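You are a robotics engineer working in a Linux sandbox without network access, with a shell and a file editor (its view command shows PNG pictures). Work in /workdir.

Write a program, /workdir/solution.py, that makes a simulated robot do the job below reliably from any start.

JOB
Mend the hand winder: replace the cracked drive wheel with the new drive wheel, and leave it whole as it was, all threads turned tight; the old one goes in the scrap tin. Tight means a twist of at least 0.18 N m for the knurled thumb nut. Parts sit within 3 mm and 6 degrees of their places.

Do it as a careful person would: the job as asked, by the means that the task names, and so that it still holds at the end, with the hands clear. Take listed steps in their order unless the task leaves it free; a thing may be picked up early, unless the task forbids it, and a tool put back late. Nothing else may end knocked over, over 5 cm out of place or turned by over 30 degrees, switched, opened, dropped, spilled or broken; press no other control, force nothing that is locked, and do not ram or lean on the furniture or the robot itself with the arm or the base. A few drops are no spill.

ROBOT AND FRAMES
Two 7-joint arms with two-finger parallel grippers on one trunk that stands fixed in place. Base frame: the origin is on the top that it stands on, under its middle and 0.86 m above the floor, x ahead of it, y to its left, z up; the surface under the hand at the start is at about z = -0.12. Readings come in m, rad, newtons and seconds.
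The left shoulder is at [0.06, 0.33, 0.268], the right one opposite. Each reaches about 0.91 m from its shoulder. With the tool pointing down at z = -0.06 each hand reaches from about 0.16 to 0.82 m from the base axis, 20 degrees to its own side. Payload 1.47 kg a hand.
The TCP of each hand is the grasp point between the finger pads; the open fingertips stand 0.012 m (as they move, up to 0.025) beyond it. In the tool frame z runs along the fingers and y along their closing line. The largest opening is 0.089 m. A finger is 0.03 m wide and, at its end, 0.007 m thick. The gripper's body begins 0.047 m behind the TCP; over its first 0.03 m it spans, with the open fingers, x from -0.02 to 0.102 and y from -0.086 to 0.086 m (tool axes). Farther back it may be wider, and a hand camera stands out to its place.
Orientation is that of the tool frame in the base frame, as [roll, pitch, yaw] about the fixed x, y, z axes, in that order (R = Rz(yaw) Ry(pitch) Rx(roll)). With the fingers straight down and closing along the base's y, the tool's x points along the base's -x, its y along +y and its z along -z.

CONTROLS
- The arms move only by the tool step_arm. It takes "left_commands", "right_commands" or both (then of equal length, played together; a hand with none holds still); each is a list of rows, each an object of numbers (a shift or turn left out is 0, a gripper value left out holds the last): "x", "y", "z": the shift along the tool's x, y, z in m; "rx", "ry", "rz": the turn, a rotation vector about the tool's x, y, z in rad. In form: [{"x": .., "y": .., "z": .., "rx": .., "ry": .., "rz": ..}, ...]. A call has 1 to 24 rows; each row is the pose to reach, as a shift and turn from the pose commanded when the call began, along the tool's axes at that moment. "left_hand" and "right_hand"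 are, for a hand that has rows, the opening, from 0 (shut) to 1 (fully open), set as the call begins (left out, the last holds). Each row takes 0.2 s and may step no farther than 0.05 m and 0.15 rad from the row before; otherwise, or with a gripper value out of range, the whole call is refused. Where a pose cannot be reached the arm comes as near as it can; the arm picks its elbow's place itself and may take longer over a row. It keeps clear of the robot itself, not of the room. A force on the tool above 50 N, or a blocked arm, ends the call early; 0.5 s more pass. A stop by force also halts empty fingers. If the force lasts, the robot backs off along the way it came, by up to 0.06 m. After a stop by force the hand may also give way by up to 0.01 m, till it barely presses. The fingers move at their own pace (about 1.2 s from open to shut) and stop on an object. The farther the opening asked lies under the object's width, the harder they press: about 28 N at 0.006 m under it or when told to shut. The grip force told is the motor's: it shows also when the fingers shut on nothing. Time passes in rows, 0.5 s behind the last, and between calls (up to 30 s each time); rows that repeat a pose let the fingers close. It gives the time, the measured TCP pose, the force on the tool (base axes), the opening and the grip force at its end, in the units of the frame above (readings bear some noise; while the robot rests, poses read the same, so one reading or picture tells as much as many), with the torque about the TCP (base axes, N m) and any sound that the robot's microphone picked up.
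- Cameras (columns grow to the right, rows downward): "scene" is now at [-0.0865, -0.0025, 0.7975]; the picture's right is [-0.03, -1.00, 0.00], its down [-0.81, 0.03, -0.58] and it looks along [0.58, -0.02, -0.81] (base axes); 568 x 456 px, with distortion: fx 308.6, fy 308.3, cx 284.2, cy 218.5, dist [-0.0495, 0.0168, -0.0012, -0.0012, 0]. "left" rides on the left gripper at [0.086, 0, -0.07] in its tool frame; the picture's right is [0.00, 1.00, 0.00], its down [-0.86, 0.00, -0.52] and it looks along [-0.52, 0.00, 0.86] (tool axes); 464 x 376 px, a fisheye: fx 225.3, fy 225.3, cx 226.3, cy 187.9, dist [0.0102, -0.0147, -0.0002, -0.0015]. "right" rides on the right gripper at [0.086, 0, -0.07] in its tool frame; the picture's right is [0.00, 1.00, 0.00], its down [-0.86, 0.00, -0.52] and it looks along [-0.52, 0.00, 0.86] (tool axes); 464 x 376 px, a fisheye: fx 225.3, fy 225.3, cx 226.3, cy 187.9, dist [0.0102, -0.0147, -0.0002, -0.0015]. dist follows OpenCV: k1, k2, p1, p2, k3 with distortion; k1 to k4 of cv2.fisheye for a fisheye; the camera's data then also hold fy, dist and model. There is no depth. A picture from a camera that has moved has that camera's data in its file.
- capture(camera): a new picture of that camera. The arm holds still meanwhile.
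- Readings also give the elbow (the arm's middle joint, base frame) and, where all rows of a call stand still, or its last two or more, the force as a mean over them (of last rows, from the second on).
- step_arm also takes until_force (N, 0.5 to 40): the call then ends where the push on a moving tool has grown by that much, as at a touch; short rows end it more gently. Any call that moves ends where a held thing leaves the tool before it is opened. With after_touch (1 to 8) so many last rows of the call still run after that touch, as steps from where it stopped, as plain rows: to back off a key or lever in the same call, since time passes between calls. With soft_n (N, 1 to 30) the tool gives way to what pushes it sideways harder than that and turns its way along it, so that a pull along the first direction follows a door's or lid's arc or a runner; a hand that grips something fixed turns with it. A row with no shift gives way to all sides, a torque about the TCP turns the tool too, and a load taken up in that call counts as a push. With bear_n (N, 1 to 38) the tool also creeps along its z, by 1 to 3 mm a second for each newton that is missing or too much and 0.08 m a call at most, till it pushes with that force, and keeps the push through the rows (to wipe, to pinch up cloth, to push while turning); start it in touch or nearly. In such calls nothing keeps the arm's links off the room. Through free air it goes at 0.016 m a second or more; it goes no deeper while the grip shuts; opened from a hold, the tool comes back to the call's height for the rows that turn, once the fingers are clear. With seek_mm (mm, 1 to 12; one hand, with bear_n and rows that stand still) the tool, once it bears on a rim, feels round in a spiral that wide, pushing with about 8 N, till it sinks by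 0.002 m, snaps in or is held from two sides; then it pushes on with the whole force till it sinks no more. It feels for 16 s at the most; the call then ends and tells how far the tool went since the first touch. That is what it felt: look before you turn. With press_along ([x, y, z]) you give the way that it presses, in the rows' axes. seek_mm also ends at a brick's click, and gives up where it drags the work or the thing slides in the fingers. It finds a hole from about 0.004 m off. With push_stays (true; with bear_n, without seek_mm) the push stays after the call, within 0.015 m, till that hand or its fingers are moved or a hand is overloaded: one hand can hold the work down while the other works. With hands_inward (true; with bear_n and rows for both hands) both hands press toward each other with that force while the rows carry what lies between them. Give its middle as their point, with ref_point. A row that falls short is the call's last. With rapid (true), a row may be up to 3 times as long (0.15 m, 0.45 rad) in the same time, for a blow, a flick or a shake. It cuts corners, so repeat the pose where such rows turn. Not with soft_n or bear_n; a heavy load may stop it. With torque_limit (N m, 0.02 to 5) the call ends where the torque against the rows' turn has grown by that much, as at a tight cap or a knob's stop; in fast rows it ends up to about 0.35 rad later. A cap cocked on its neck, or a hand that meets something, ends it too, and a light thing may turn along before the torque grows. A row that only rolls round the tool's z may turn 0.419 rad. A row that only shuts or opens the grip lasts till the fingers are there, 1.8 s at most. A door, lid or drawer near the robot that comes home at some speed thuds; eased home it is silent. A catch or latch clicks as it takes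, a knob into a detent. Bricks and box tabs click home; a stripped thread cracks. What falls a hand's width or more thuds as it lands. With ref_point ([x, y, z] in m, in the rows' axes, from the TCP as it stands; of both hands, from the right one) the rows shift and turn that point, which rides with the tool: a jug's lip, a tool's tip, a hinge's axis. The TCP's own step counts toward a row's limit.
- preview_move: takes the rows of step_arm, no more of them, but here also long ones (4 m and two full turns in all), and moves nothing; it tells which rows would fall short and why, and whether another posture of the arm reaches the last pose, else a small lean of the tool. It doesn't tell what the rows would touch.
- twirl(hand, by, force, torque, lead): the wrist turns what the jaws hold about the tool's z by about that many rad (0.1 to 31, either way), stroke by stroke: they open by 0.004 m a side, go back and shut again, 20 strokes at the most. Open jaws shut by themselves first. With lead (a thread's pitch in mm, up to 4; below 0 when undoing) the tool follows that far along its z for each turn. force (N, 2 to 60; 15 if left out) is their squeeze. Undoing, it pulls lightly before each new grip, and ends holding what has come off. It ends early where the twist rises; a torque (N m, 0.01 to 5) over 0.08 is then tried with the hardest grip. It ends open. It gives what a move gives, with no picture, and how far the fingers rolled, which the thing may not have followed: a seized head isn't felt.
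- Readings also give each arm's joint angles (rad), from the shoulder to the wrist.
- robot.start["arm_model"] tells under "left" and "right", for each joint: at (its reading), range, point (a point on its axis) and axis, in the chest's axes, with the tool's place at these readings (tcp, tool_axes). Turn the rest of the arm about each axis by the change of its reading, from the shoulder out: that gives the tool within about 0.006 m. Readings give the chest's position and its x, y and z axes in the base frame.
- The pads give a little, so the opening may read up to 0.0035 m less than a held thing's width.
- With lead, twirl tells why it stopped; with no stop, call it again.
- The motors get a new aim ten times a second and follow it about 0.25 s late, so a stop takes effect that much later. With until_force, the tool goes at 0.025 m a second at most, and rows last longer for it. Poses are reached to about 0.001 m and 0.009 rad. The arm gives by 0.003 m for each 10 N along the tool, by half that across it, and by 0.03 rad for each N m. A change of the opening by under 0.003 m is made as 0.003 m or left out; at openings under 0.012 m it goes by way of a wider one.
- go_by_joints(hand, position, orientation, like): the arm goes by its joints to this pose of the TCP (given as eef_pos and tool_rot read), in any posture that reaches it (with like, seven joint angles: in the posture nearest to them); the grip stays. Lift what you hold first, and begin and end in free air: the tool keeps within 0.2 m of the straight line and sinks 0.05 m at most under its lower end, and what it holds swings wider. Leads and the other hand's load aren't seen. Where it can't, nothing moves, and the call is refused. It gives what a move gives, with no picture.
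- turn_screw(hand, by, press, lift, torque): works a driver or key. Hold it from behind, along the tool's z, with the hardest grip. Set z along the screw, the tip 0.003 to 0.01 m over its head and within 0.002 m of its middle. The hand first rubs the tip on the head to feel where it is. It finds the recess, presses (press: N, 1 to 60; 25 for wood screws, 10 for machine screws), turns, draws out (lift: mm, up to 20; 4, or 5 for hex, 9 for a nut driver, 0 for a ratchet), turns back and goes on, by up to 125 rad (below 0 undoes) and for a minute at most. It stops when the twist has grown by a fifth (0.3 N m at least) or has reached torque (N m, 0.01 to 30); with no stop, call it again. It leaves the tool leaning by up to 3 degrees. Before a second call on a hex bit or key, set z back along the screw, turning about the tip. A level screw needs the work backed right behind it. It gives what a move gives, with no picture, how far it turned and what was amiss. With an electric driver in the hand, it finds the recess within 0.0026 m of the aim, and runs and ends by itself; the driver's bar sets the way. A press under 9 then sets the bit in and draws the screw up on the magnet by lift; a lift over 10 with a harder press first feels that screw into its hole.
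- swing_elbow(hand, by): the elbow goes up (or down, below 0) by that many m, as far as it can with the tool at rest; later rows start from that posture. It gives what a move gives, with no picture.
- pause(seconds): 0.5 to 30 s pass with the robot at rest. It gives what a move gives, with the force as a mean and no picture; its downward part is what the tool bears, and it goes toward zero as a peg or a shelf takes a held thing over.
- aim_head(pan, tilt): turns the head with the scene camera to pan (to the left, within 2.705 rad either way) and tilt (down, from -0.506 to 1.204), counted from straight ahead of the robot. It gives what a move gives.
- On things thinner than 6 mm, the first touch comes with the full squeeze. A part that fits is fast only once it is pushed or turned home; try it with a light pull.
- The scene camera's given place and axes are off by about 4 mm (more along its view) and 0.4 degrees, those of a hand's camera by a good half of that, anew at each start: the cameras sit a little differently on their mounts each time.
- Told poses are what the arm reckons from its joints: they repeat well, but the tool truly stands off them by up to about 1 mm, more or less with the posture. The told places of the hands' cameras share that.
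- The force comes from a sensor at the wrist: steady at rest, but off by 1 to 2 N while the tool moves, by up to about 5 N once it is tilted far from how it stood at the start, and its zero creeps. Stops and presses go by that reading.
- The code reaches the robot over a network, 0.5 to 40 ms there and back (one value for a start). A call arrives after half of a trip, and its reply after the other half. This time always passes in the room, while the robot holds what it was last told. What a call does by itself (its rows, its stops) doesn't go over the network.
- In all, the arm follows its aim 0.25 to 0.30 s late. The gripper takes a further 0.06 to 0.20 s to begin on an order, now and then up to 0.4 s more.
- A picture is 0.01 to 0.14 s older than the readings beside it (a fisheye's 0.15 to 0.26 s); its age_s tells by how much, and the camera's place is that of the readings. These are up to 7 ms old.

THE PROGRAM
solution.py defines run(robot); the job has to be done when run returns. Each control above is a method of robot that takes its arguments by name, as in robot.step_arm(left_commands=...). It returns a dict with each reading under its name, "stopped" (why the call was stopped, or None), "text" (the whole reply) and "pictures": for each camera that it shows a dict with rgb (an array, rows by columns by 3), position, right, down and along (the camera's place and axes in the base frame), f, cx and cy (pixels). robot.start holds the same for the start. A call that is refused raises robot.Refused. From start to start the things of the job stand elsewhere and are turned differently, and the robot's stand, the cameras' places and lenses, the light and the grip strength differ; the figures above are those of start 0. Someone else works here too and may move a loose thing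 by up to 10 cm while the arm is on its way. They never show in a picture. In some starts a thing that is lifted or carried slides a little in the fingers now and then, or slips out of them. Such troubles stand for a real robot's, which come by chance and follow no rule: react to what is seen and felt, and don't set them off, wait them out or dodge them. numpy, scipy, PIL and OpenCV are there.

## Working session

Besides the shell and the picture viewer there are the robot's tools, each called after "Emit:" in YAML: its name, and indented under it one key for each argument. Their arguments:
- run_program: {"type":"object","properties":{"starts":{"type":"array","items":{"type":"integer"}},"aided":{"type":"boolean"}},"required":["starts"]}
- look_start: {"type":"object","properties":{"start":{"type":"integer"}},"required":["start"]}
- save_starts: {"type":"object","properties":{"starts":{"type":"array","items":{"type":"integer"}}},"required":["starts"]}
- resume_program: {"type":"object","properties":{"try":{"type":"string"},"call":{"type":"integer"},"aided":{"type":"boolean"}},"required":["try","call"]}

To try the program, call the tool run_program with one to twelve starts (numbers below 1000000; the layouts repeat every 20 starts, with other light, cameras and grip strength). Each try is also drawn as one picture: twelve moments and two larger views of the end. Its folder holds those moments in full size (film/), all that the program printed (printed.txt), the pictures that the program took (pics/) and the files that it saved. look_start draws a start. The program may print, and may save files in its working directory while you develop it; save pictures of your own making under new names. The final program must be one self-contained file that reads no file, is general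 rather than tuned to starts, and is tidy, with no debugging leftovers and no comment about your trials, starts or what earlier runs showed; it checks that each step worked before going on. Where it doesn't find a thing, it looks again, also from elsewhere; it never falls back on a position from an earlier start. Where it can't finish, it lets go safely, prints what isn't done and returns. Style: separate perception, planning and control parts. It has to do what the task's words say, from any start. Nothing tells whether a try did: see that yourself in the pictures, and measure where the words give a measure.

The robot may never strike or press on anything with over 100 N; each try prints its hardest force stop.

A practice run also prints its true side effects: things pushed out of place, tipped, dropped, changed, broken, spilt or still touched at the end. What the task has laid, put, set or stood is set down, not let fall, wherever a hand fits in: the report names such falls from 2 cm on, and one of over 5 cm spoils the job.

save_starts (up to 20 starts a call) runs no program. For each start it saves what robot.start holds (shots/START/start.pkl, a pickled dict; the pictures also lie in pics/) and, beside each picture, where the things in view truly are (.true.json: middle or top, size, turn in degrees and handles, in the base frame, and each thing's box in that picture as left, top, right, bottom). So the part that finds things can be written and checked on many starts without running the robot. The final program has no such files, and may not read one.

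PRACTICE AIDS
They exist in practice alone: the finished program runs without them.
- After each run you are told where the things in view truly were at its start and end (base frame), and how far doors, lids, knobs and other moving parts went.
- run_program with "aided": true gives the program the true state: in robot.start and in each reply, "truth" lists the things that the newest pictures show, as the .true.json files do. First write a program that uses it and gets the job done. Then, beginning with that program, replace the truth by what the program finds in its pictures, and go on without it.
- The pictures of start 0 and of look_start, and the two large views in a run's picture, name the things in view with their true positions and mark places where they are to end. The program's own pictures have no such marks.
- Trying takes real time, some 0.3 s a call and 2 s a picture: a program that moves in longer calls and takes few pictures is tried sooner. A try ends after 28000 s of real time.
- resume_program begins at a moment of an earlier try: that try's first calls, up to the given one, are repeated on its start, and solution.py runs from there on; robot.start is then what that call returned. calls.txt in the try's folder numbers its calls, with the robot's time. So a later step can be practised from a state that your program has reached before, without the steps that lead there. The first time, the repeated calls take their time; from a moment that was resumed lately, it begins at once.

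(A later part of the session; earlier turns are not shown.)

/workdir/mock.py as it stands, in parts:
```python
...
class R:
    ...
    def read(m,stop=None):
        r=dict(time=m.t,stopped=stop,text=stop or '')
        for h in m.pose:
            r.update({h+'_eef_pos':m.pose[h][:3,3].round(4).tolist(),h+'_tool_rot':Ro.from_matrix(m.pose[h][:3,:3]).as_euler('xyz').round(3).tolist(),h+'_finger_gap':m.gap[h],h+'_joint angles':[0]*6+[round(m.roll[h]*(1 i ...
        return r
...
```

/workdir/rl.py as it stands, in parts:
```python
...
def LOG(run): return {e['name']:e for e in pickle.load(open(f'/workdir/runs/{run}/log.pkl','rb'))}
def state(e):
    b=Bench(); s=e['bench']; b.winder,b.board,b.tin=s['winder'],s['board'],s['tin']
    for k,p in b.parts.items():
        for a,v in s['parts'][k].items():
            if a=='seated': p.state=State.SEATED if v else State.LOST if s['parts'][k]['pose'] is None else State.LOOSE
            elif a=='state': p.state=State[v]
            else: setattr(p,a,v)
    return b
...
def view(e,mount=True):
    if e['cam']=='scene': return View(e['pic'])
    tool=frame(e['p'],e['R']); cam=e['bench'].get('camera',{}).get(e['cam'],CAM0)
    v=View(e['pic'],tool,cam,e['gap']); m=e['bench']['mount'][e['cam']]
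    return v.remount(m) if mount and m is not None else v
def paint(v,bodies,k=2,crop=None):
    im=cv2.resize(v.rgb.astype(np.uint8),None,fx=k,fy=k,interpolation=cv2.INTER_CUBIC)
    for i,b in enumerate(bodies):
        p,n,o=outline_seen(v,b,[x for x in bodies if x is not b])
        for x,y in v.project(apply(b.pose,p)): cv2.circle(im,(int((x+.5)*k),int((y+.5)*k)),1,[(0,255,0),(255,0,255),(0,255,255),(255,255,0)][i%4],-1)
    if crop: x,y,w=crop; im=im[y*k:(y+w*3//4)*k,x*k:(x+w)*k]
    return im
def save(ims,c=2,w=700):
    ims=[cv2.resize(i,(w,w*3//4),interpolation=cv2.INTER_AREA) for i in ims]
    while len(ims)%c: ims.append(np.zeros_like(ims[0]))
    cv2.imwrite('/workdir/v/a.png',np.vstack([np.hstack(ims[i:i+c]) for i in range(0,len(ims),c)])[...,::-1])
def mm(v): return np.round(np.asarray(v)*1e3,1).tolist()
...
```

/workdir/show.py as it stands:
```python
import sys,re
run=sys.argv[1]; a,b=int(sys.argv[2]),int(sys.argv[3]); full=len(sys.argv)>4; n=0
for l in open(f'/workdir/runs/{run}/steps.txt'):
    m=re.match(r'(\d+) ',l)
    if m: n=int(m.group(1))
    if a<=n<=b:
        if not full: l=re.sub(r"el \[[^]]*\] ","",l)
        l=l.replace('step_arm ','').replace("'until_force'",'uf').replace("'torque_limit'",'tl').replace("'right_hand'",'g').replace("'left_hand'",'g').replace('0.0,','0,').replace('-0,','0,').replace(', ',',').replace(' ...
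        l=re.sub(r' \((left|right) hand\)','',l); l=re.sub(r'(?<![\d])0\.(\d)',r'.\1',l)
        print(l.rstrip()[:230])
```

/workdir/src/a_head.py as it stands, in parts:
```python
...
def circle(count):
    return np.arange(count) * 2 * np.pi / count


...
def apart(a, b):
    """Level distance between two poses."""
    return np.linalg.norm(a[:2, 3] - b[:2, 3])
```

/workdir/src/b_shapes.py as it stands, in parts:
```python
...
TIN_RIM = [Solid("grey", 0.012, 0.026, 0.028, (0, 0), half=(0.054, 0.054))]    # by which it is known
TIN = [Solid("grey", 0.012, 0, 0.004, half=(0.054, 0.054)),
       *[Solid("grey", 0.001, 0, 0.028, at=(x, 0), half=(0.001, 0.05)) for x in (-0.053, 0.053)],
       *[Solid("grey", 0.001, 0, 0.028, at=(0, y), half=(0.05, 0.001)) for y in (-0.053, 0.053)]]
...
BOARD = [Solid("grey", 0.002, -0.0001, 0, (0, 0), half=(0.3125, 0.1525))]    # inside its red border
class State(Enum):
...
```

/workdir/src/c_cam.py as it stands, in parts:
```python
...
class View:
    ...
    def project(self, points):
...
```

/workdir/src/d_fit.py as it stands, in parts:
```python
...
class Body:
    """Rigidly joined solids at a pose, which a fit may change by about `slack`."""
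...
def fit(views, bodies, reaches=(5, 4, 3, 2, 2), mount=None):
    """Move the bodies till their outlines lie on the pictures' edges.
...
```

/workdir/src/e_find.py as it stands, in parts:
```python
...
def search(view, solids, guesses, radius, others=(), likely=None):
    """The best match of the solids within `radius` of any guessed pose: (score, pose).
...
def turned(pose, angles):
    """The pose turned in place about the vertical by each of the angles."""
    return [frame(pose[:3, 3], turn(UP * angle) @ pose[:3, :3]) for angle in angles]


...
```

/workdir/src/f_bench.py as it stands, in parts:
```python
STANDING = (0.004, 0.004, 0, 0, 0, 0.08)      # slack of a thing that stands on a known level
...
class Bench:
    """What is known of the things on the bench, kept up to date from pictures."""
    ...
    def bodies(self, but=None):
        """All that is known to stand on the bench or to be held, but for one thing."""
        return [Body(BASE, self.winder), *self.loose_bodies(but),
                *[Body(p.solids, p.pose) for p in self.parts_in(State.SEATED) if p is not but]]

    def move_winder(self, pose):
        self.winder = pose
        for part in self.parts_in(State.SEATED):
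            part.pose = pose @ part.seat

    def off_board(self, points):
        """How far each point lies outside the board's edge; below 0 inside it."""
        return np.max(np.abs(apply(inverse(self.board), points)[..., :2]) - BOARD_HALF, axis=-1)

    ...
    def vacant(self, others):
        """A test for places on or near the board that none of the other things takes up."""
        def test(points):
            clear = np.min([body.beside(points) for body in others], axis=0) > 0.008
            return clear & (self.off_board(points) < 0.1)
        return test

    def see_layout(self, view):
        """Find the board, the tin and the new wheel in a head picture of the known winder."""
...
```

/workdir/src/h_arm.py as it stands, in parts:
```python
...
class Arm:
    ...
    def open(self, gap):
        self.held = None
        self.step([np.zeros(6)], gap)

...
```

```bash
cd /workdir && python show.py 033_start78 296 380 | cut -c1-260
```

```text
296 515.6 l 4 [.0002,-.0003,.0061,.0017,-.0008,-.0053] {uf: 5} -> [.4243,-.0413,.0364] [-3.14,-.005,-2.62] q7 -1.799 F [-.6,-.7,.1] T [.09,-.08,.0] gap .0465
297 517.0 l 1 [0,0,0,0,0,.0] {g: .0} -> [.4242,-.0409,.036] [-3.135,-.007,-2.62] q7 -1.805 F [-.8,-.7,1.8] T [.06,-.1,.0] gap .0257
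298 517.8 l 1 [0,0,0,0,0,.0] -> [.4242,-.0408,.036] [-3.135,-.007,-2.62] q7 -1.805 F [-.3,-1.0,2.1] T [.07,-.08,.01] gap .0257
299 capture left ['g','put_on','take','look']
## see_held ('thumb nut by the crank',([-.6,-.3,-.0],[0,0,.1]),'') cpu .0
## see_held ('thumb nut by the crank',([-.7,.2,.8],[.4,.9,.2]),'') cpu .0
300 519.6 l 6 [0,0,-.012,0,0,.0] {uf: 7} -> [.4238,-.0406,.0481] [-3.135,-.007,-2.62] q7 -1.805 F [-.5,-.7,-.5] T [.08,-.06,.0] gap .0257
301 520.7 l 2 [.0005,-.0005,-.0699,0,0,.0] -> [.4232,-.0412,.1174] [-3.135,-.009,-2.62] q7 -1.81 F [-.5,-.4,-.3] T [.04,-.08,.01] gap .0257
302 521.9 l 3 [.0046,.1132,-.0013,-.0063,-.0092,-.0567] -> [.3627,.0547,.118] [-3.14,.005,-2.564] q7 -1.82 F [-.6,-.4,-.1] T [.05,-.1,.01] gap .0257
303 527.2 l 24 [0,-.0001,0,.0086,.0033,2.9888] -> [.3635,.0543,.1182] [-3.14,0,.733] q7 1.464 F [-.6,-.7,-.3] T [.09,-.08,.0] gap .0257
304 528.8 l 5 [-.0003,-.0008,.0002,-.0015,-.0005,-.6837] -> [.3623,.0552,.1175] [-3.14,.002,1.414] q7 2.143 F [-.6,-.5,-.3] T [.06,-.09,.01] gap .0257
305 530.0 l 3 [.0891,-.0439,-.0006,.0018,.0043,-.1579] -> [.3324,.1499,.1181] [3.14,-.005,1.574] q7 2.155 F [-.5,-.7,-.1] T [.09,-.08,.01] gap .0257
306 530.7 l 1 [0,0,0,0,0,.0] -> [.3324,.1494,.118] [3.142,-.007,1.574] q7 2.157 F [-.7,-.8,-.3] T [.1,-.1,.0] gap .0257
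307 capture left ['g','put_on','peek','look']
## see_held ('thumb nut by the crank',([1.0,.1,-1.5],[0,-2.4,-.1]),'') cpu .1
## see_slide (True,'thumb nut by the crank','') cpu .1
## see_winder (True,'[332.4,98.6,7.8] 89.94 ') cpu .4
308 532.0 l 1 [.0398,.0007,.0002,.0029,-.0043,.0014] -> [.3331,.1899,.118] [-3.135,.006,1.574] q7 2.051 F [-.9,-.7,-.4] T [.1,-.13,.0] gap .0257
## insert thumb nut by the crank
309 534.4 l 9 [-.0006,-.0001,.017,-.0033,.0087,.0013] {uf: 5} -> [.3333,.1892,.1014] [3.141,-.009,1.574] q7 2.068 F [-.3,-.6,-.2] T [.07,-.04,.01] gap .0257
310 535.3 l 2 [-.0001,-.0004,.0039,.0039,-.0063,.0014] {uf: 5} -> [.3323,.189,.0978] [-3.135,-.005,1.575] q7 2.061 F [-.6,-.6,-.3] T [.07,-.08,.0] gap .0257
311 536.3 l 2 [.0002,.0007,.0033,-.0033,-.0022,.0024] {uf: 5} -> [.3328,.1894,.0938] [-3.136,.003,1.565] q7 2.042 F [-.6,-.7,-.1] T [.08,-.09,.0] gap .0257
312 537.3 l 8 [-.0002,.0002,.0148,-.0023,.0057,-.0077] {uf: 3} -> [.3331,.1893,.0929] [-3.136,.003,1.565] q7 2.042 F [-.5,-.5,.2] T [.08,-.08,.0] gap .0257 row 2: TOUCH; ,as far along as the tool got
313 538.9 l 5 [-.0002,-.0002,-.0081,-.0023,.0057,-.0077] {uf: 15} -> [.3327,.1892,.1014] [3.14,-.007,1.574] q7 2.068 F [-.5,-.6,-.3] T [.06,-.07,.01] gap .0257
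314 539.6 l 1 [0,0,0,0,0,.0] -> [.3328,.1892,.1013] [3.14,-.007,1.574] q7 2.068 F [-.4,-.6,-.3] T [.07,-.05,.01] gap .0257
315 capture left ['put_on','g','insert','look']
## see_held ('thumb nut by the crank',([1.0,.1,-1.4],[-.3,-2.3,-.3]),'') cpu .1
## see_slide (True,'thumb nut by the crank','') cpu .1
316 540.5 l 1 [-.0013,.0001,.0003,.0049,-.0043,.0014] {uf: 5} -> [.3335,.188,.1013] [-3.135,-.005,1.574] q7 2.061 F [-.5,-.3,-.2] T [.02,-.06,.0] gap .0257
317 541.6 l 2 [-.0001,-.0005,.0038,-.0033,-.0023,.0014] {uf: 5} -> [.332,.1878,.0976] [3.14,.002,1.574] q7 2.063 F [-.3,-.5,-.3] T [.06,-.05,.01] gap .0257
318 542.5 l 2 [.0001,.0009,.0031,.0049,.0047,.0014] {uf: 5} -> [.3337,.1878,.0943] [-3.133,-.005,1.574] q7 2.061 F [-.5,-.6,-.2] T [.06,-.08,.01] gap .0257
319 543.6 l 8 [0,-.0006,.0153,-.0053,-.0023,.0014] {uf: 3} -> [.3339,.1878,.0931] [-3.133,-.005,1.574] q7 2.061 F [-.8,-.6,.5] T [.07,-.06,.0] gap .0257 row 2: TOUCH; ,as far along as the tool got
320 545.0 l 4 [.0001,-.001,-.0079,-.0053,-.0023,.0014] {uf: 15} -> [.3323,.1879,.1009] [3.14,.002,1.574] q7 2.059 F [-.3,-.6,-.4] T [.07,-.04,.0] gap .0257
321 545.7 l 1 [0,0,0,0,0,.0] -> [.3323,.1879,.1008] [3.14,0,1.574] q7 2.059 F [-.3,-.7,-.3] T [.08,-.04,.0] gap .0257
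322 capture left ['put_on','g','insert','look']
## see_held ('thumb nut by the crank',([.9,.1,-1.5],[-.4,-1.8,-.3]),'') cpu .1
## see_slide (True,'thumb nut by the crank','') cpu .1
323 546.8 l 2 [.0026,.0006,-.0002,.0049,.0027,.0014] {uf: 5} -> [.3334,.1906,.1017] [-3.133,-.007,1.574] q7 2.054 F [-.2,-.8,-.3] T [.1,-.02,.0] gap .0257
324 547.9 l 3 [-.0002,-.0004,.0042,-.0053,-.0043,.0014] {uf: 5} -> [.3323,.1901,.0974] [3.14,0,1.572] q7 2.054 F [-.3,-.7,-.1] T [.09,-.05,.0] gap .0257
325 548.9 l 2 [.0004,.0006,.0029,.0049,.0027,-.0006] {uf: 5} -> [.3332,.1902,.0943] [3.14,0,1.574] q7 2.053 F [-.4,-.7,-.3] T [.09,-.06,.0] gap .0257
326 550.0 l 8 [.0003,-.0003,.0153,.0049,.0027,.0014] {uf: 3} -> [.3331,.1903,.0919] [-3.142,0,1.573] q7 2.053 F [-1.3,-.6,-.2] T [.05,-.09,.01] gap .0257 row 3: TOUCH; ,as far along as the tool got
327 551.5 l 5 [.0002,-.0002,-.0091,.0037,.0027,.0004] {uf: 15} -> [.333,.1905,.1016] [-3.131,-.005,1.566] q7 2.044 F [-.6,-.6,-.5] T [.08,-.08,.01] gap .0257
328 552.3 l 1 [0,0,0,0,0,.0] -> [.3329,.1905,.1015] [-3.131,-.007,1.566] q7 2.044 F [-.4,-.7,-.5] T [.08,-.05,.0] gap .0257
329 capture left ['put_on','g','insert','look']
## see_held ('thumb nut by the crank',([1.0,.1,-1.6],[-.1,-2.3,-.1]),'') cpu .1
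## see_slide (True,'thumb nut by the crank','') cpu .1
330 553.2 l 1 [-.0013,-.0013,.0005,-.0073,-.0043,-.0066] {uf: 5} -> [.332,.1893,.1011] [-3.142,0,1.573] q7 2.054 F [-.3,-.5,-.4] T [.06,-.03,.01] gap .0257
331 554.1 l 2 [-.0001,-.0004,.0036,.0037,.0027,.0004] {uf: 5} -> [.3313,.1892,.0972] [-3.14,-.009,1.574] q7 2.065 F [-.4,-.6,-.2] T [.07,-.06,.01] gap .0257
332 555.1 l 2 [0,.0003,.0027,.0017,-.0063,.0014] {uf: 5} -> [.3317,.1897,.0945] [-3.133,.002,1.574] q7 2.046 F [-.5,-.7,-.4] T [.09,-.08,.01] gap .0257
333 556.3 l 8 [-.0005,.0001,.0155,-.0053,.0047,.0013] {uf: 3} -> [.3319,.1896,.0928] [-3.134,.002,1.572] q7 2.047 F [.1,-.2,.8] T [.08,-.11,.0] gap .0257 row 3: TOUCH; ,as far along as the tool got
334 557.9 l 5 [-.0004,-.0003,-.0082,-.0043,.0047,-.0007] {uf: 15} -> [.3308,.1889,.1013] [-3.14,0,1.573] q7 2.054 F [-.4,-.8,-.1] T [.09,-.06,.0] gap .0257
335 558.6 l 1 [0,0,0,0,0,.0] -> [.331,.1888,.1013] [-3.14,0,1.573] q7 2.054 F [-.5,-.6,-.1] T [.06,-.08,.0] gap .0257
336 capture left ['put_on','g','insert','look']
## see_held ('thumb nut by the crank',([1.0,.1,-1.5],[.1,-2.2,.0]),'') cpu .1
## see_slide (True,'thumb nut by the crank','') cpu .1
337 559.7 l 2 [.0004,.0032,.0003,.0017,.0027,.0004] {uf: 5} -> [.3341,.1895,.1011] [-3.138,-.009,1.573] q7 2.058 F [-.6,-.7,-.2] T [.1,-.09,.0] gap .0257
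338 560.7 l 2 [-.0004,.0001,.0036,-.0003,-.0063,.0004] {uf: 5} -> [.3341,.1895,.0968] [-3.14,0,1.573] q7 2.049 F [-.5,-.7,-.3] T [.08,-.08,.0] gap .0257
339 561.6 l 2 [-.0003,.0001,.0023,.0017,.0027,.0004] {uf: 5} -> [.3342,.1886,.0949] [-3.141,0,1.573] q7 2.051 F [-.3,-.8,-.2] T [.1,-.06,.0] gap .0257
340 562.8 l 8 [.0006,0,.0159,.0027,.0027,.0004] {uf: 3} -> [.3343,.1887,.0933] [-3.141,0,1.573] q7 2.051 F [-.5,-.3,.5] T [.09,-.08,.01] gap .0257 row 3: TOUCH; ,as far along as the tool got
341 564.1 l 4 [.0005,-.0001,-.0077,.0027,.0027,.0004] {uf: 15} -> [.3345,.1892,.1017] [-3.131,-.007,1.573] q7 2.049 F [-.5,-.9,-.7] T [.11,-.08,-.01] gap .0257
342 564.9 l 1 [0,0,0,0,0,.0] -> [.3344,.1892,.1014] [-3.131,-.007,1.573] q7 2.049 F [-.5,-.8,-.5] T [.11,-.07,.0] gap .0257
343 capture left ['put_on','g','insert','look']
## see_held ('thumb nut by the crank',([1.0,.2,-1.5],[-.2,-2.1,-.2]),'') cpu .1
## see_slide (True,'thumb nut by the crank','') cpu .1
344 566.0 l 2 [-.0015,-.003,.0004,-.0073,-.0043,.0004] {uf: 5} -> [.3309,.1883,.1002] [3.141,0,1.573] q7 2.056 F [-.5,-.6,-.4] T [.08,-.07,-.01] gap .0257
345 566.9 l 2 [-.0006,.0005,.0027,.0039,.0027,.0004] {uf: 5} -> [.3323,.1873,.0983] [-3.138,-.007,1.572] q7 2.061 F [-.5,-.9,-.6] T [.12,-.07,.0] gap .0257
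346 567.9 l 2 [.0003,-.0008,.0038,-.0003,-.0043,-.0006] {uf: 5} -> [.3308,.1876,.0943] [-3.138,-.005,1.572] q7 2.059 F [-.7,-.9,-.3] T [.11,-.1,.0] gap .0257
347 569.0 l 8 [0,.0007,.0153,-.0003,-.0023,-.0006] {uf: 3} -> [.3312,.1874,.0932] [-3.138,-.005,1.572] q7 2.059 F [-.8,-.7,.8] T [.11,-.08,.0] gap .0257 row 3: TOUCH; ,as far along as the tool got
348 570.3 l 4 [.0003,.0002,-.0078,-.0003,-.0023,-.0006] {uf: 15} -> [.3313,.1878,.101] [-3.14,.002,1.573] q7 2.051 F [-.6,-.7,-.4] T [.09,-.1,.0] gap .0257
349 571.1 l 1 [0,0,0,0,0,.0] -> [.3313,.1879,.1009] [-3.14,.002,1.573] q7 2.051 F [-.4,-.6,-.3] T [.08,-.05,-.01] gap .0257
350 capture left ['put_on','g','insert','look']
## see_held ('thumb nut by the crank',([.9,.1,-1.4],[.1,-2.0,.0]),'') cpu .1
## see_slide (True,'thumb nut by the crank','') cpu .1
351 572.3 l 3 [.0028,.0031,-.0001,.0017,.0047,.0004] {uf: 5} -> [.3342,.1906,.1006] [-3.138,-.005,1.573] q7 2.047 F [-.5,-.5,-.4] T [.06,-.08,.01] gap .0257
352 573.3 l 2 [.0001,.0002,.0031,-.0003,-.0023,.0004] {uf: 5} -> [.3344,.1904,.0982] [-3.138,-.005,1.573] q7 2.047 F [-.4,-.7,-.1] T [.09,-.06,.01] gap .0257
353 574.3 l 2 [.0003,0,.0037,-.0003,-.0023,.0004] {uf: 5} -> [.3345,.1912,.0939] [-3.138,.002,1.571] q7 2.035 F [-.6,-.8,-.4] T [.11,-.08,.0] gap .0257
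354 575.3 l 8 [-.0005,0,.0149,-.0003,.0047,-.0016] {uf: 3} -> [.335,.191,.0935] [-3.138,.002,1.572] q7 2.035 F [-.7,-.3,.5] T [.06,-.05,.0] gap .0257 row 3: TOUCH; ,as far along as the tool got
355 576.7 l 4 [-.0003,-.0006,-.0075,-.0003,.0047,-.0006] {uf: 15} -> [.3341,.1911,.1009] [-3.138,-.005,1.573] q7 2.046 F [-.3,-.6,-.2] T [.07,-.05,.0] gap .0257
356 577.5 l 1 [0,0,0,0,0,.0] -> [.3341,.1911,.1007] [-3.136,-.005,1.573] q7 2.046 F [-.6,-.7,-.4] T [.09,-.09,.0] gap .0257
357 capture left ['put_on','g','insert','look']
## see_held ('thumb nut by the crank',([1.0,.2,-1.6],[-.3,-2.3,-.3]),'') cpu .1
## see_slide (True,'thumb nut by the crank','') cpu .1
358 578.5 l 2 [-.0034,.0003,-.0003,-.0023,-.0023,.0004] {uf: 5} -> [.334,.1873,.1015] [-3.138,-.007,1.571] q7 2.054 F [-.5,-.7,-.5] T [.09,-.06,-.01] gap .0257
359 579.7 l 3 [.0003,.0005,.004,-.0003,-.0043,-.0016] {uf: 5} -> [.3351,.188,.097] [-3.14,.002,1.571] q7 2.04 F [-.6,-.8,-.2] T [.1,-.08,.0] gap .0257
360 580.7 l 2 [-.0003,-.0007,.0025,.0017,.0047,-.0016] {uf: 5} -> [.334,.1875,.0939] [-3.138,-.005,1.573] q7 2.054 F [-.4,-.6,-.3] T [.07,-.06,.0] gap .0257
361 581.8 l 8 [.0001,.0005,.0149,-.0003,-.0023,.0004] {uf: 3} -> [.3345,.1872,.0932] [-3.138,-.005,1.573] q7 2.053 F [-.7,-.8,.2] T [.09,-.11,.0] gap .0257 row 3: TOUCH; ,as far along as the tool got
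362 583.1 l 4 [.0005,-.0001,-.0078,-.0003,-.0023,.0004] {uf: 15} -> [.3344,.1877,.101] [-3.138,-.005,1.573] q7 2.053 F [-.3,-.4,-.4] T [.04,-.05,.0] gap .0257
363 583.9 l 1 [0,0,0,0,0,.0] -> [.3344,.1877,.1009] [-3.138,-.005,1.573] q7 2.053 F [-.6,-.5,-.5] T [.06,-.09,.0] gap .0257
364 capture left ['put_on','g','insert','look']
## see_held ('thumb nut by the crank',([.9,.1,-1.5],[.1,-1.9,-.1]),'') cpu .1
## see_slide (True,'thumb nut by the crank','') cpu .1
365 585.2 l 3 [.003,-.003,-.0001,-.0003,-.0023,.0004] {uf: 5} -> [.3311,.1905,.101] [-3.139,.003,1.572] q7 2.039 F [-.6,-.9,-.3] T [.12,-.08,.01] gap .0257
366 586.1 l 2 [.0002,.0003,.0035,.0007,.0057,-.0006] {uf: 5} -> [.3313,.1914,.0975] [-3.138,-.006,1.573] q7 2.047 F [-.4,-.8,-.4] T [.1,-.06,.0] gap .0257
367 587.1 l 2 [-.0007,.0001,.003,-.0003,-.0033,.0004] {uf: 5} -> [.3314,.1906,.0945] [-3.138,-.006,1.573] q7 2.047 F [-.4,-.8,-.2] T [.11,-.06,.0] gap .0257
368 588.4 l 8 [0,.0001,.0155,-.0003,-.0033,.0004] {uf: 3} -> [.332,.1904,.0902] [-3.138,-.006,1.573] q7 2.047 F [-.3,-.5,.5] T [.09,-.05,-.01] gap .0257 row 4: TOUCH; ,as far along as the tool got
369 589.1 l 1 [0,0,.001,0,0,.0] -> [.332,.1904,.0902] [-3.138,-.006,1.571] q7 2.047 F [-.7,-.4,.6] T [.05,-.1,-.02] gap .0257
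370 593.1 l 13 [0,0,.0008,0,0,4.997] {tl: .08} -> [.3313,.1901,.0897] [-3.14,0,2.857] q7 -2.576 F [-.3,-.4,4.3] T [.1,-.08,.03] gap .0257
371 595.0 l 1 [0,0,0,0,0,.0] {g: .383} -> [.3313,.1901,.0897] [3.142,0,2.854] q7 -2.578 F [-.4,-.8,.1] T [.09,-.07,.01] gap .0335
372 598.4 l 14 [0,0,0,0,0,-5.528] -> [.3315,.1906,.0887] [-3.135,.001,2.114] q7 2.525 F [-.3,-.9,.4] T [.12,-.05,.0] gap .0335
373 599.9 l 1 [0,0,0,0,0,.0] {g: .0} -> [.3316,.1905,.0888] [-3.134,.002,2.105] q7 2.517 F [-.7,-1.1,.3] T [.09,-.03,.0] gap .0257
374 604.1 l 14 [0,0,.0009,0,0,5.467] {tl: .08} -> [.3314,.1902,.0882] [-3.14,-.002,2.922] q7 -2.536 F [.2,-1.1,.5] T [.09,-.05,.02] gap .0257
375 605.2 l 1 [0,0,0,0,0,.0] {g: .383} -> [.3314,.1902,.0881] [-3.14,-.002,2.922] q7 -2.536 F [-.3,-.7,.2] T [.08,-.04,.0] gap .0344
376 608.6 l 14 [0,0,0,0,0,-5.486] -> [.3316,.1906,.0878] [-3.136,0,2.131] q7 2.56 F [-.1,-.6,.5] T [.08,-.02,.0] gap .0344
377 610.0 l 1 [0,0,0,0,0,.0] {g: .0} -> [.3317,.1901,.0881] [-3.14,0,2.13] q7 2.562 F [-.9,-.7,.4] T [.08,-.08,.0] gap .0257
378 613.3 l 14 [0,0,.0009,0,0,5.512] {tl: .08} -> [.3319,.19,.0874] [-3.142,-.002,2.896] q7 -2.55 F [-.1,-.9,.5] T [.09,-.07,.03] gap .0257
379 614.5 l 1 [0,0,0,0,0,.0] {g: .383} -> [.3317,.1901,.087] [-3.142,-.002,2.897] q7 -2.552 F [-.6,-.7,.5] T [.09,-.09,.0] gap .0344
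380 617.8 l 14 [0,0,0,0,0,-5.502] -> [.332,.19,.0872] [-3.138,-.002,2.12] q7 2.541 F [-.3,-.8,.3] T [.08,-.05,-.01] gap .0344
```

```bash
cd /workdir && cat ed.py; for n in 100 105 110; do echo $n $(cat src/[a-x]_*.py | awk -v n=$n 'length>n' | wc -l); done; python -m pyflakes --version; python -m black --version; python -m pycodestyle --version; cat t28.py; cat rl.py | head -40; cat runs/033_start71/printed.txt
```

```text
def sub(f, a, b):
    s = open(f).read(); assert s.count(a) == 1, (f, a[:60], s.count(a)); open(f, 'w').write(s.replace(a, b))
def cut(f, a, b, new=''):
    s = open(f).read(); assert s.count(a) == 1, (f, a, s.count(a)); i = s.index(a); j = s.index(b, i + 1) if b else len(s); open(f, 'w').write(s[:i] + new + s[j:])
A, B, C, D, E, F, G, H, J, Y = ('/workdir/src/' + n + '.py' for n in 'a_head b_shapes c_cam d_fit e_find f_bench g_plan h_arm i_job y_debug'.split())
100 64
105 24
110 10
# replay of held-part fits: apparent slide between the grip picture and later ones
import sys
exec(open('rl.py').read())
np.set_printoptions(suppress=True,precision=2,linewidth=200)
R={}
for run in sorted(glob.glob('runs/'+sys.argv[1])):
    L=list(LOG(run[5:]).values()); L=[e for e in L if e['cam']!='scene']
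    looks=None
    for e,nxt in zip(L,L[1:]):
        w=e['where']
        if w[-2]=='take':
            b=state(e); v=view(e); key=min((k for k,p in b.parts.items() if p.pose is not None),key=lambda k:apart(b.parts[k].pose,v.tool)+abs(b.parts[k].width-e['gap'])*5+0.05*(k=='old' and b.parts[k].state is State.SCRAPPED))
            p=b.parts[key]
            if p.in_hand is None: continue
            b.see_grip(v,p); looks=p.looks; g=p.in_hand
            if looks is None: print(run,e['name'],key,'grip None'); continue
            R.setdefault(key[:3]+' grip',[]).append(np.r_[g[:2,3],(looks-g)[2,3]]*1e3)
        elif w[-2] in('park','peek','insert','set_down','look_round') and looks is not None and e['bench']['held']==[key]:
            l=b.see_held(view(e),p,looks,SLIDING,(0,.004,.008))
            if l is None: print(run,e['name'],key,'None'); continue
            d=(l-looks)[:3,3]*1e3; v=view(e); m=np.linalg.norm(v.project(apply(v.tool@l,p.corners))-v.project(apply(v.tool@looks,p.corners)),axis=1).max()
            R.setdefault(key[:3],[]).append(np.r_[d,m])
            if m>1.5: print(run,e['name'],key,w[-2],round(m,1),d,rotvec(l[:3,:3]@looks[:3,:3].T)*1e3)
for k,A in sorted(R.items()): A=np.array(A); print(k,len(A),'mean',A.mean(0),'std',A.std(0),'max',np.abs(A).max(0))
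# helpers to replay logged pictures with the current source
import pickle,glob,time,numpy as np,cv2
for f in sorted(glob.glob('/workdir/src/[a-x]_*.py')): exec(open(f).read())
def LOG(run): return {e['name']:e for e in pickle.load(open(f'/workdir/runs/{run}/log.pkl','rb'))}
def state(e):
    b=Bench(); s=e['bench']; b.winder,b.board,b.tin=s['winder'],s['board'],s['tin']
    for k,p in b.parts.items():
        for a,v in s['parts'][k].items():
            if a=='seated': p.state=State.SEATED if v else State.LOST if s['parts'][k]['pose'] is None else State.LOOSE
            elif a=='state': p.state=State[v]
            else: setattr(p,a,v)
    return b
CAM0=inverse(frame([0.4501,0.107,0.1999],FINGERS_DOWN@turn([0,0,np.pi])))@camera_pose(pickle.load(open('/workdir/shots/0/start.pkl','rb'))['pictures']['left'])
def view(e,mount=True):
    if e['cam']=='scene': return View(e['pic'])
    tool=frame(e['p'],e['R']); cam=e['bench'].get('camera',{}).get(e['cam'],CAM0)
    v=View(e['pic'],tool,cam,e['gap']); m=e['bench']['mount'][e['cam']]
    return v.remount(m) if mount and m is not None else v
def paint(v,bodies,k=2,crop=None):
    im=cv2.resize(v.rgb.astype(np.uint8),None,fx=k,fy=k,interpolation=cv2.INTER_CUBIC)
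    for i,b in enumerate(bodies):
        p,n,o=outline_seen(v,b,[x for x in bodies if x is not b])
        for x,y in v.project(apply(b.pose,p)): cv2.circle(im,(int((x+.5)*k),int((y+.5)*k)),1,[(0,255,0),(255,0,255),(0,255,255),(255,255,0)][i%4],-1)
    if crop: x,y,w=crop; im=im[y*k:(y+w*3//4)*k,x*k:(x+w)*k]
    return im
def save(ims,c=2,w=700):
    ims=[cv2.resize(i,(w,w*3//4),interpolation=cv2.INTER_AREA) for i in ims]
    while len(ims)%c: ims.append(np.zeros_like(ims[0]))
    cv2.imwrite('/workdir/v/a.png',np.vstack([np.hstack(ims[i:i+c]) for i in range(0,len(ims),c)])[...,::-1])
def mm(v): return np.round(np.asarray(v)*1e3,1).tolist()
def truth(e,name): return [t for t in e['truth'] or [] if t['name']==name and 'size' in t and 'centre' in t]
The winder is mended.
[497] end
python3.13: No module named pyflakes
python3.13: No module named black
python3.13: No module named pycodestyle
```

```bash
cd /workdir && cat > t29.py <<'EOF'
import sys
exec(open('rl.py').read())
np.set_printoptions(suppress=True,precision=2,linewidth=200)
for run in sorted(glob.glob('runs/'+sys.argv[1])):
    L=list(LOG(run[5:]).values())
    e=[e for e in L if 'touch_winder' in e['where']][0]
    ref=state([e for e in L if e['bench']['tin'] is not None][0])
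    late=state([e for e in L if 'take' in e['where']][0])
    b=Bench(); b.move_winder(late.winder); t=time.time()
    ok=b.see_layout(view(e,False))
    d=lambda a,c: None if a is None or c is None else mm((a-c)[:2,3])
    print(run,ok,d(b.board,ref.board),d(b.tin,ref.tin),d(b.parts['new'].pose,ref.parts['new'].pose),round(time.time()-t,1))
EOF
OMP_NUM_THREADS=1 python t29.py '033*'
```

```text
runs/033_start71 False [0.2, -9.7] None None 20.3
runs/033_start72 False [-1.9, -8.7] None None 22.6
runs/033_start73 False [0.7, -9.8] None None 21.8
runs/033_start74 False [5.1, 8.9] None None 21.4
runs/033_start75 False [-3.5, 0.5] None None 21.7
runs/033_start76 False [2.0, 6.8] None None 22.1
runs/033_start77 False [0.7, -1.4] None None 20.7
runs/033_start78 False [-1.2, 1.3] None None 22.2
runs/033_start79 False [1.7, -6.8] None None 21.4
```

```bash
cd /workdir && cat > t30.py <<'EOF'
import sys
exec(open('rl.py').read())
np.set_printoptions(suppress=True,precision=2,linewidth=200)
for run in sorted(glob.glob('runs/'+sys.argv[1])):
    L=list(LOG(run[5:]).values())
    ref=state([e for e in L if 'take' in e['where']][0]); tin=ref.tin
    out=[]
    for e in [e for e in L if 'calibrate' in e['where']][:4]:
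        b=state(e); b.move_winder(ref.winder); b.tin=None; b.parts['new'].state=State.LOST; t=time.time()
        e['bench']['mount']=[x for x in L if 'take' in x['where']][-1]['bench']['mount']
        v=view(e); others=b.bodies(TIN)
        score,pose=search(v,TIN_RIM,turned(b.board,circle(36)[:9]),0.4,others,lambda p:b.vacant(others)(p)&(b.off_board(p)<0))
        body=Body(TIN_RIM,pose,STANDING); fit([v],[body,*others])
        out.append(f"{score:.2f}+{body.support:.2f} d{apart(pose,tin)*1e3:.0f} {time.time()-t:.0f}s")
    print(run,round(apart(tin,v.tool),2),out,flush=True)
EOF
OMP_NUM_THREADS=1 python t30.py '033_start7[1-3]' & OMP_NUM_THREADS=1 python t30.py '033_start7[4-6]'; wait
```

```text
runs/033_start74 0.23 ['0.78+0.86 d5 22s', '0.70+0.85 d5 23s', '0.90+0.82 d10 23s', '0.88+0.87 d5 23s']
runs/033_start71 0.26 ['0.95+0.98 d9 24s', '0.93+0.98 d9 25s', '0.75+0.43 d565 25s', '0.91+1.00 d5 25s']
runs/033_start75 0.26 ['0.95+0.92 d9 23s', '0.96+0.76 d33 26s', '0.74+0.79 d47 24s', '0.80+0.85 d7 23s']
runs/033_start72 0.26 ['0.88+0.27 d66 24s', '0.89+0.84 d8 26s', '0.86+0.13 d577 24s', '0.89+0.93 d1 25s']
runs/033_start76 0.26 ['0.94+0.97 d5 22s', '0.93+0.95 d8 23s', '0.96+0.77 d28 24s', '0.73+0.38 d540 24s']
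runs/033_start73 0.26 ['0.94+0.82 d7 24s', '0.78+0.68 d567 22s', '0.93+0.98 d7 23s', '0.86+0.93 d7 22s']
```

```bash
cd /workdir && cat > t31.py <<'EOF'
import sys
exec(open('rl.py').read())
np.set_printoptions(suppress=True,precision=2,linewidth=200)
for run in sorted(glob.glob('runs/'+sys.argv[1])):
    L=list(LOG(run[5:]).values())
    ref=state([e for e in L if 'take' in e['where']][0]); tin=ref.tin
    e=[e for e in L if e['cam']=='scene' and 'survey' in e['where']][-1]
    b=Bench(); b.move_winder(ref.winder); v=view(e); t=time.time()
    ok=b.see_layout(v); t=time.time()-t
    b.tin=None; others=b.bodies(TIN)
    score,pose=search(v,TIN_RIM,turned(b.board,circle(36)[:9]),0.4,others,lambda p:b.vacant(others)(p)&(b.off_board(p)<0))
    body=Body(TIN_RIM,pose,STANDING); fit([v],[body,*others]); 
    board=Body(BOARD,b.board,STANDING); fit([v],[board],(2,2))
    print(run,ok,f"{score:.2f}+{body.support:.2f} d{apart(pose,tin)*1e3:.0f} board {board.support:.2f} {t:.0f}s",flush=True)
EOF
OMP_NUM_THREADS=1 python t31.py '030*' > o1 & OMP_NUM_THREADS=1 python t31.py '03[23]*' > o2; wait; cat o1 o2
```

```text
runs/030_start40 True 0.78+0.88 d1 board 0.96 5s
runs/030_start41 True 0.77+0.94 d2 board 0.99 4s
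runs/030_start42 True 0.92+0.95 d3 board 0.85 6s
runs/030_start43 True 0.81+0.81 d2 board 0.98 2s
runs/030_start44 True 0.69+0.69 d11 board 0.98 4s
runs/030_start45 True 0.90+0.97 d4 board 0.84 4s
runs/030_start46 True 0.92+0.89 d3 board 0.83 5s
runs/030_start47 True 0.84+0.99 d3 board 0.84 4s
runs/030_start48 True 0.74+0.84 d4 board 0.98 4s
runs/030_start49 True 0.91+0.91 d1 board 0.87 5s
runs/032_start70 True 0.91+0.98 d3 board 0.81 5s
runs/033_start71 True 0.77+0.95 d1 board 0.99 3s
runs/033_start72 True 0.81+0.95 d4 board 0.98 4s
runs/033_start73 True 0.85+0.90 d5 board 0.88 4s
runs/033_start74 True 0.83+0.95 d3 board 0.89 3s
runs/033_start75 True 0.73+0.97 d5 board 0.99 4s
runs/033_start76 True 0.78+0.98 d2 board 0.95 4s
runs/033_start77 True 0.89+0.97 d2 board 0.85 4s
runs/033_start78 True 0.91+0.97 d2 board 0.83 5s
runs/033_start79 True 0.78+0.82 d3 board 0.97 4s
```

```bash
cd /workdir && cat > t32.py <<'EOF'
import sys
exec(open('rl.py').read())
ims=[]
for run in ('030_start44','033_start75'):
    L=list(LOG(run).values())
    ref=state([e for e in L if 'take' in e['where']][0]); tin=ref.tin
    e=[e for e in L if e['cam']=='scene' and 'survey' in e['where']][-1]
    v=view(e); x,y=v.project(tin[:3,3])
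    ims.append(paint(v,[],4,(int(x)-100,int(y)-75,200)))
save(ims,2,600)
EOF
python t32.py
```

```text
(no output)
```

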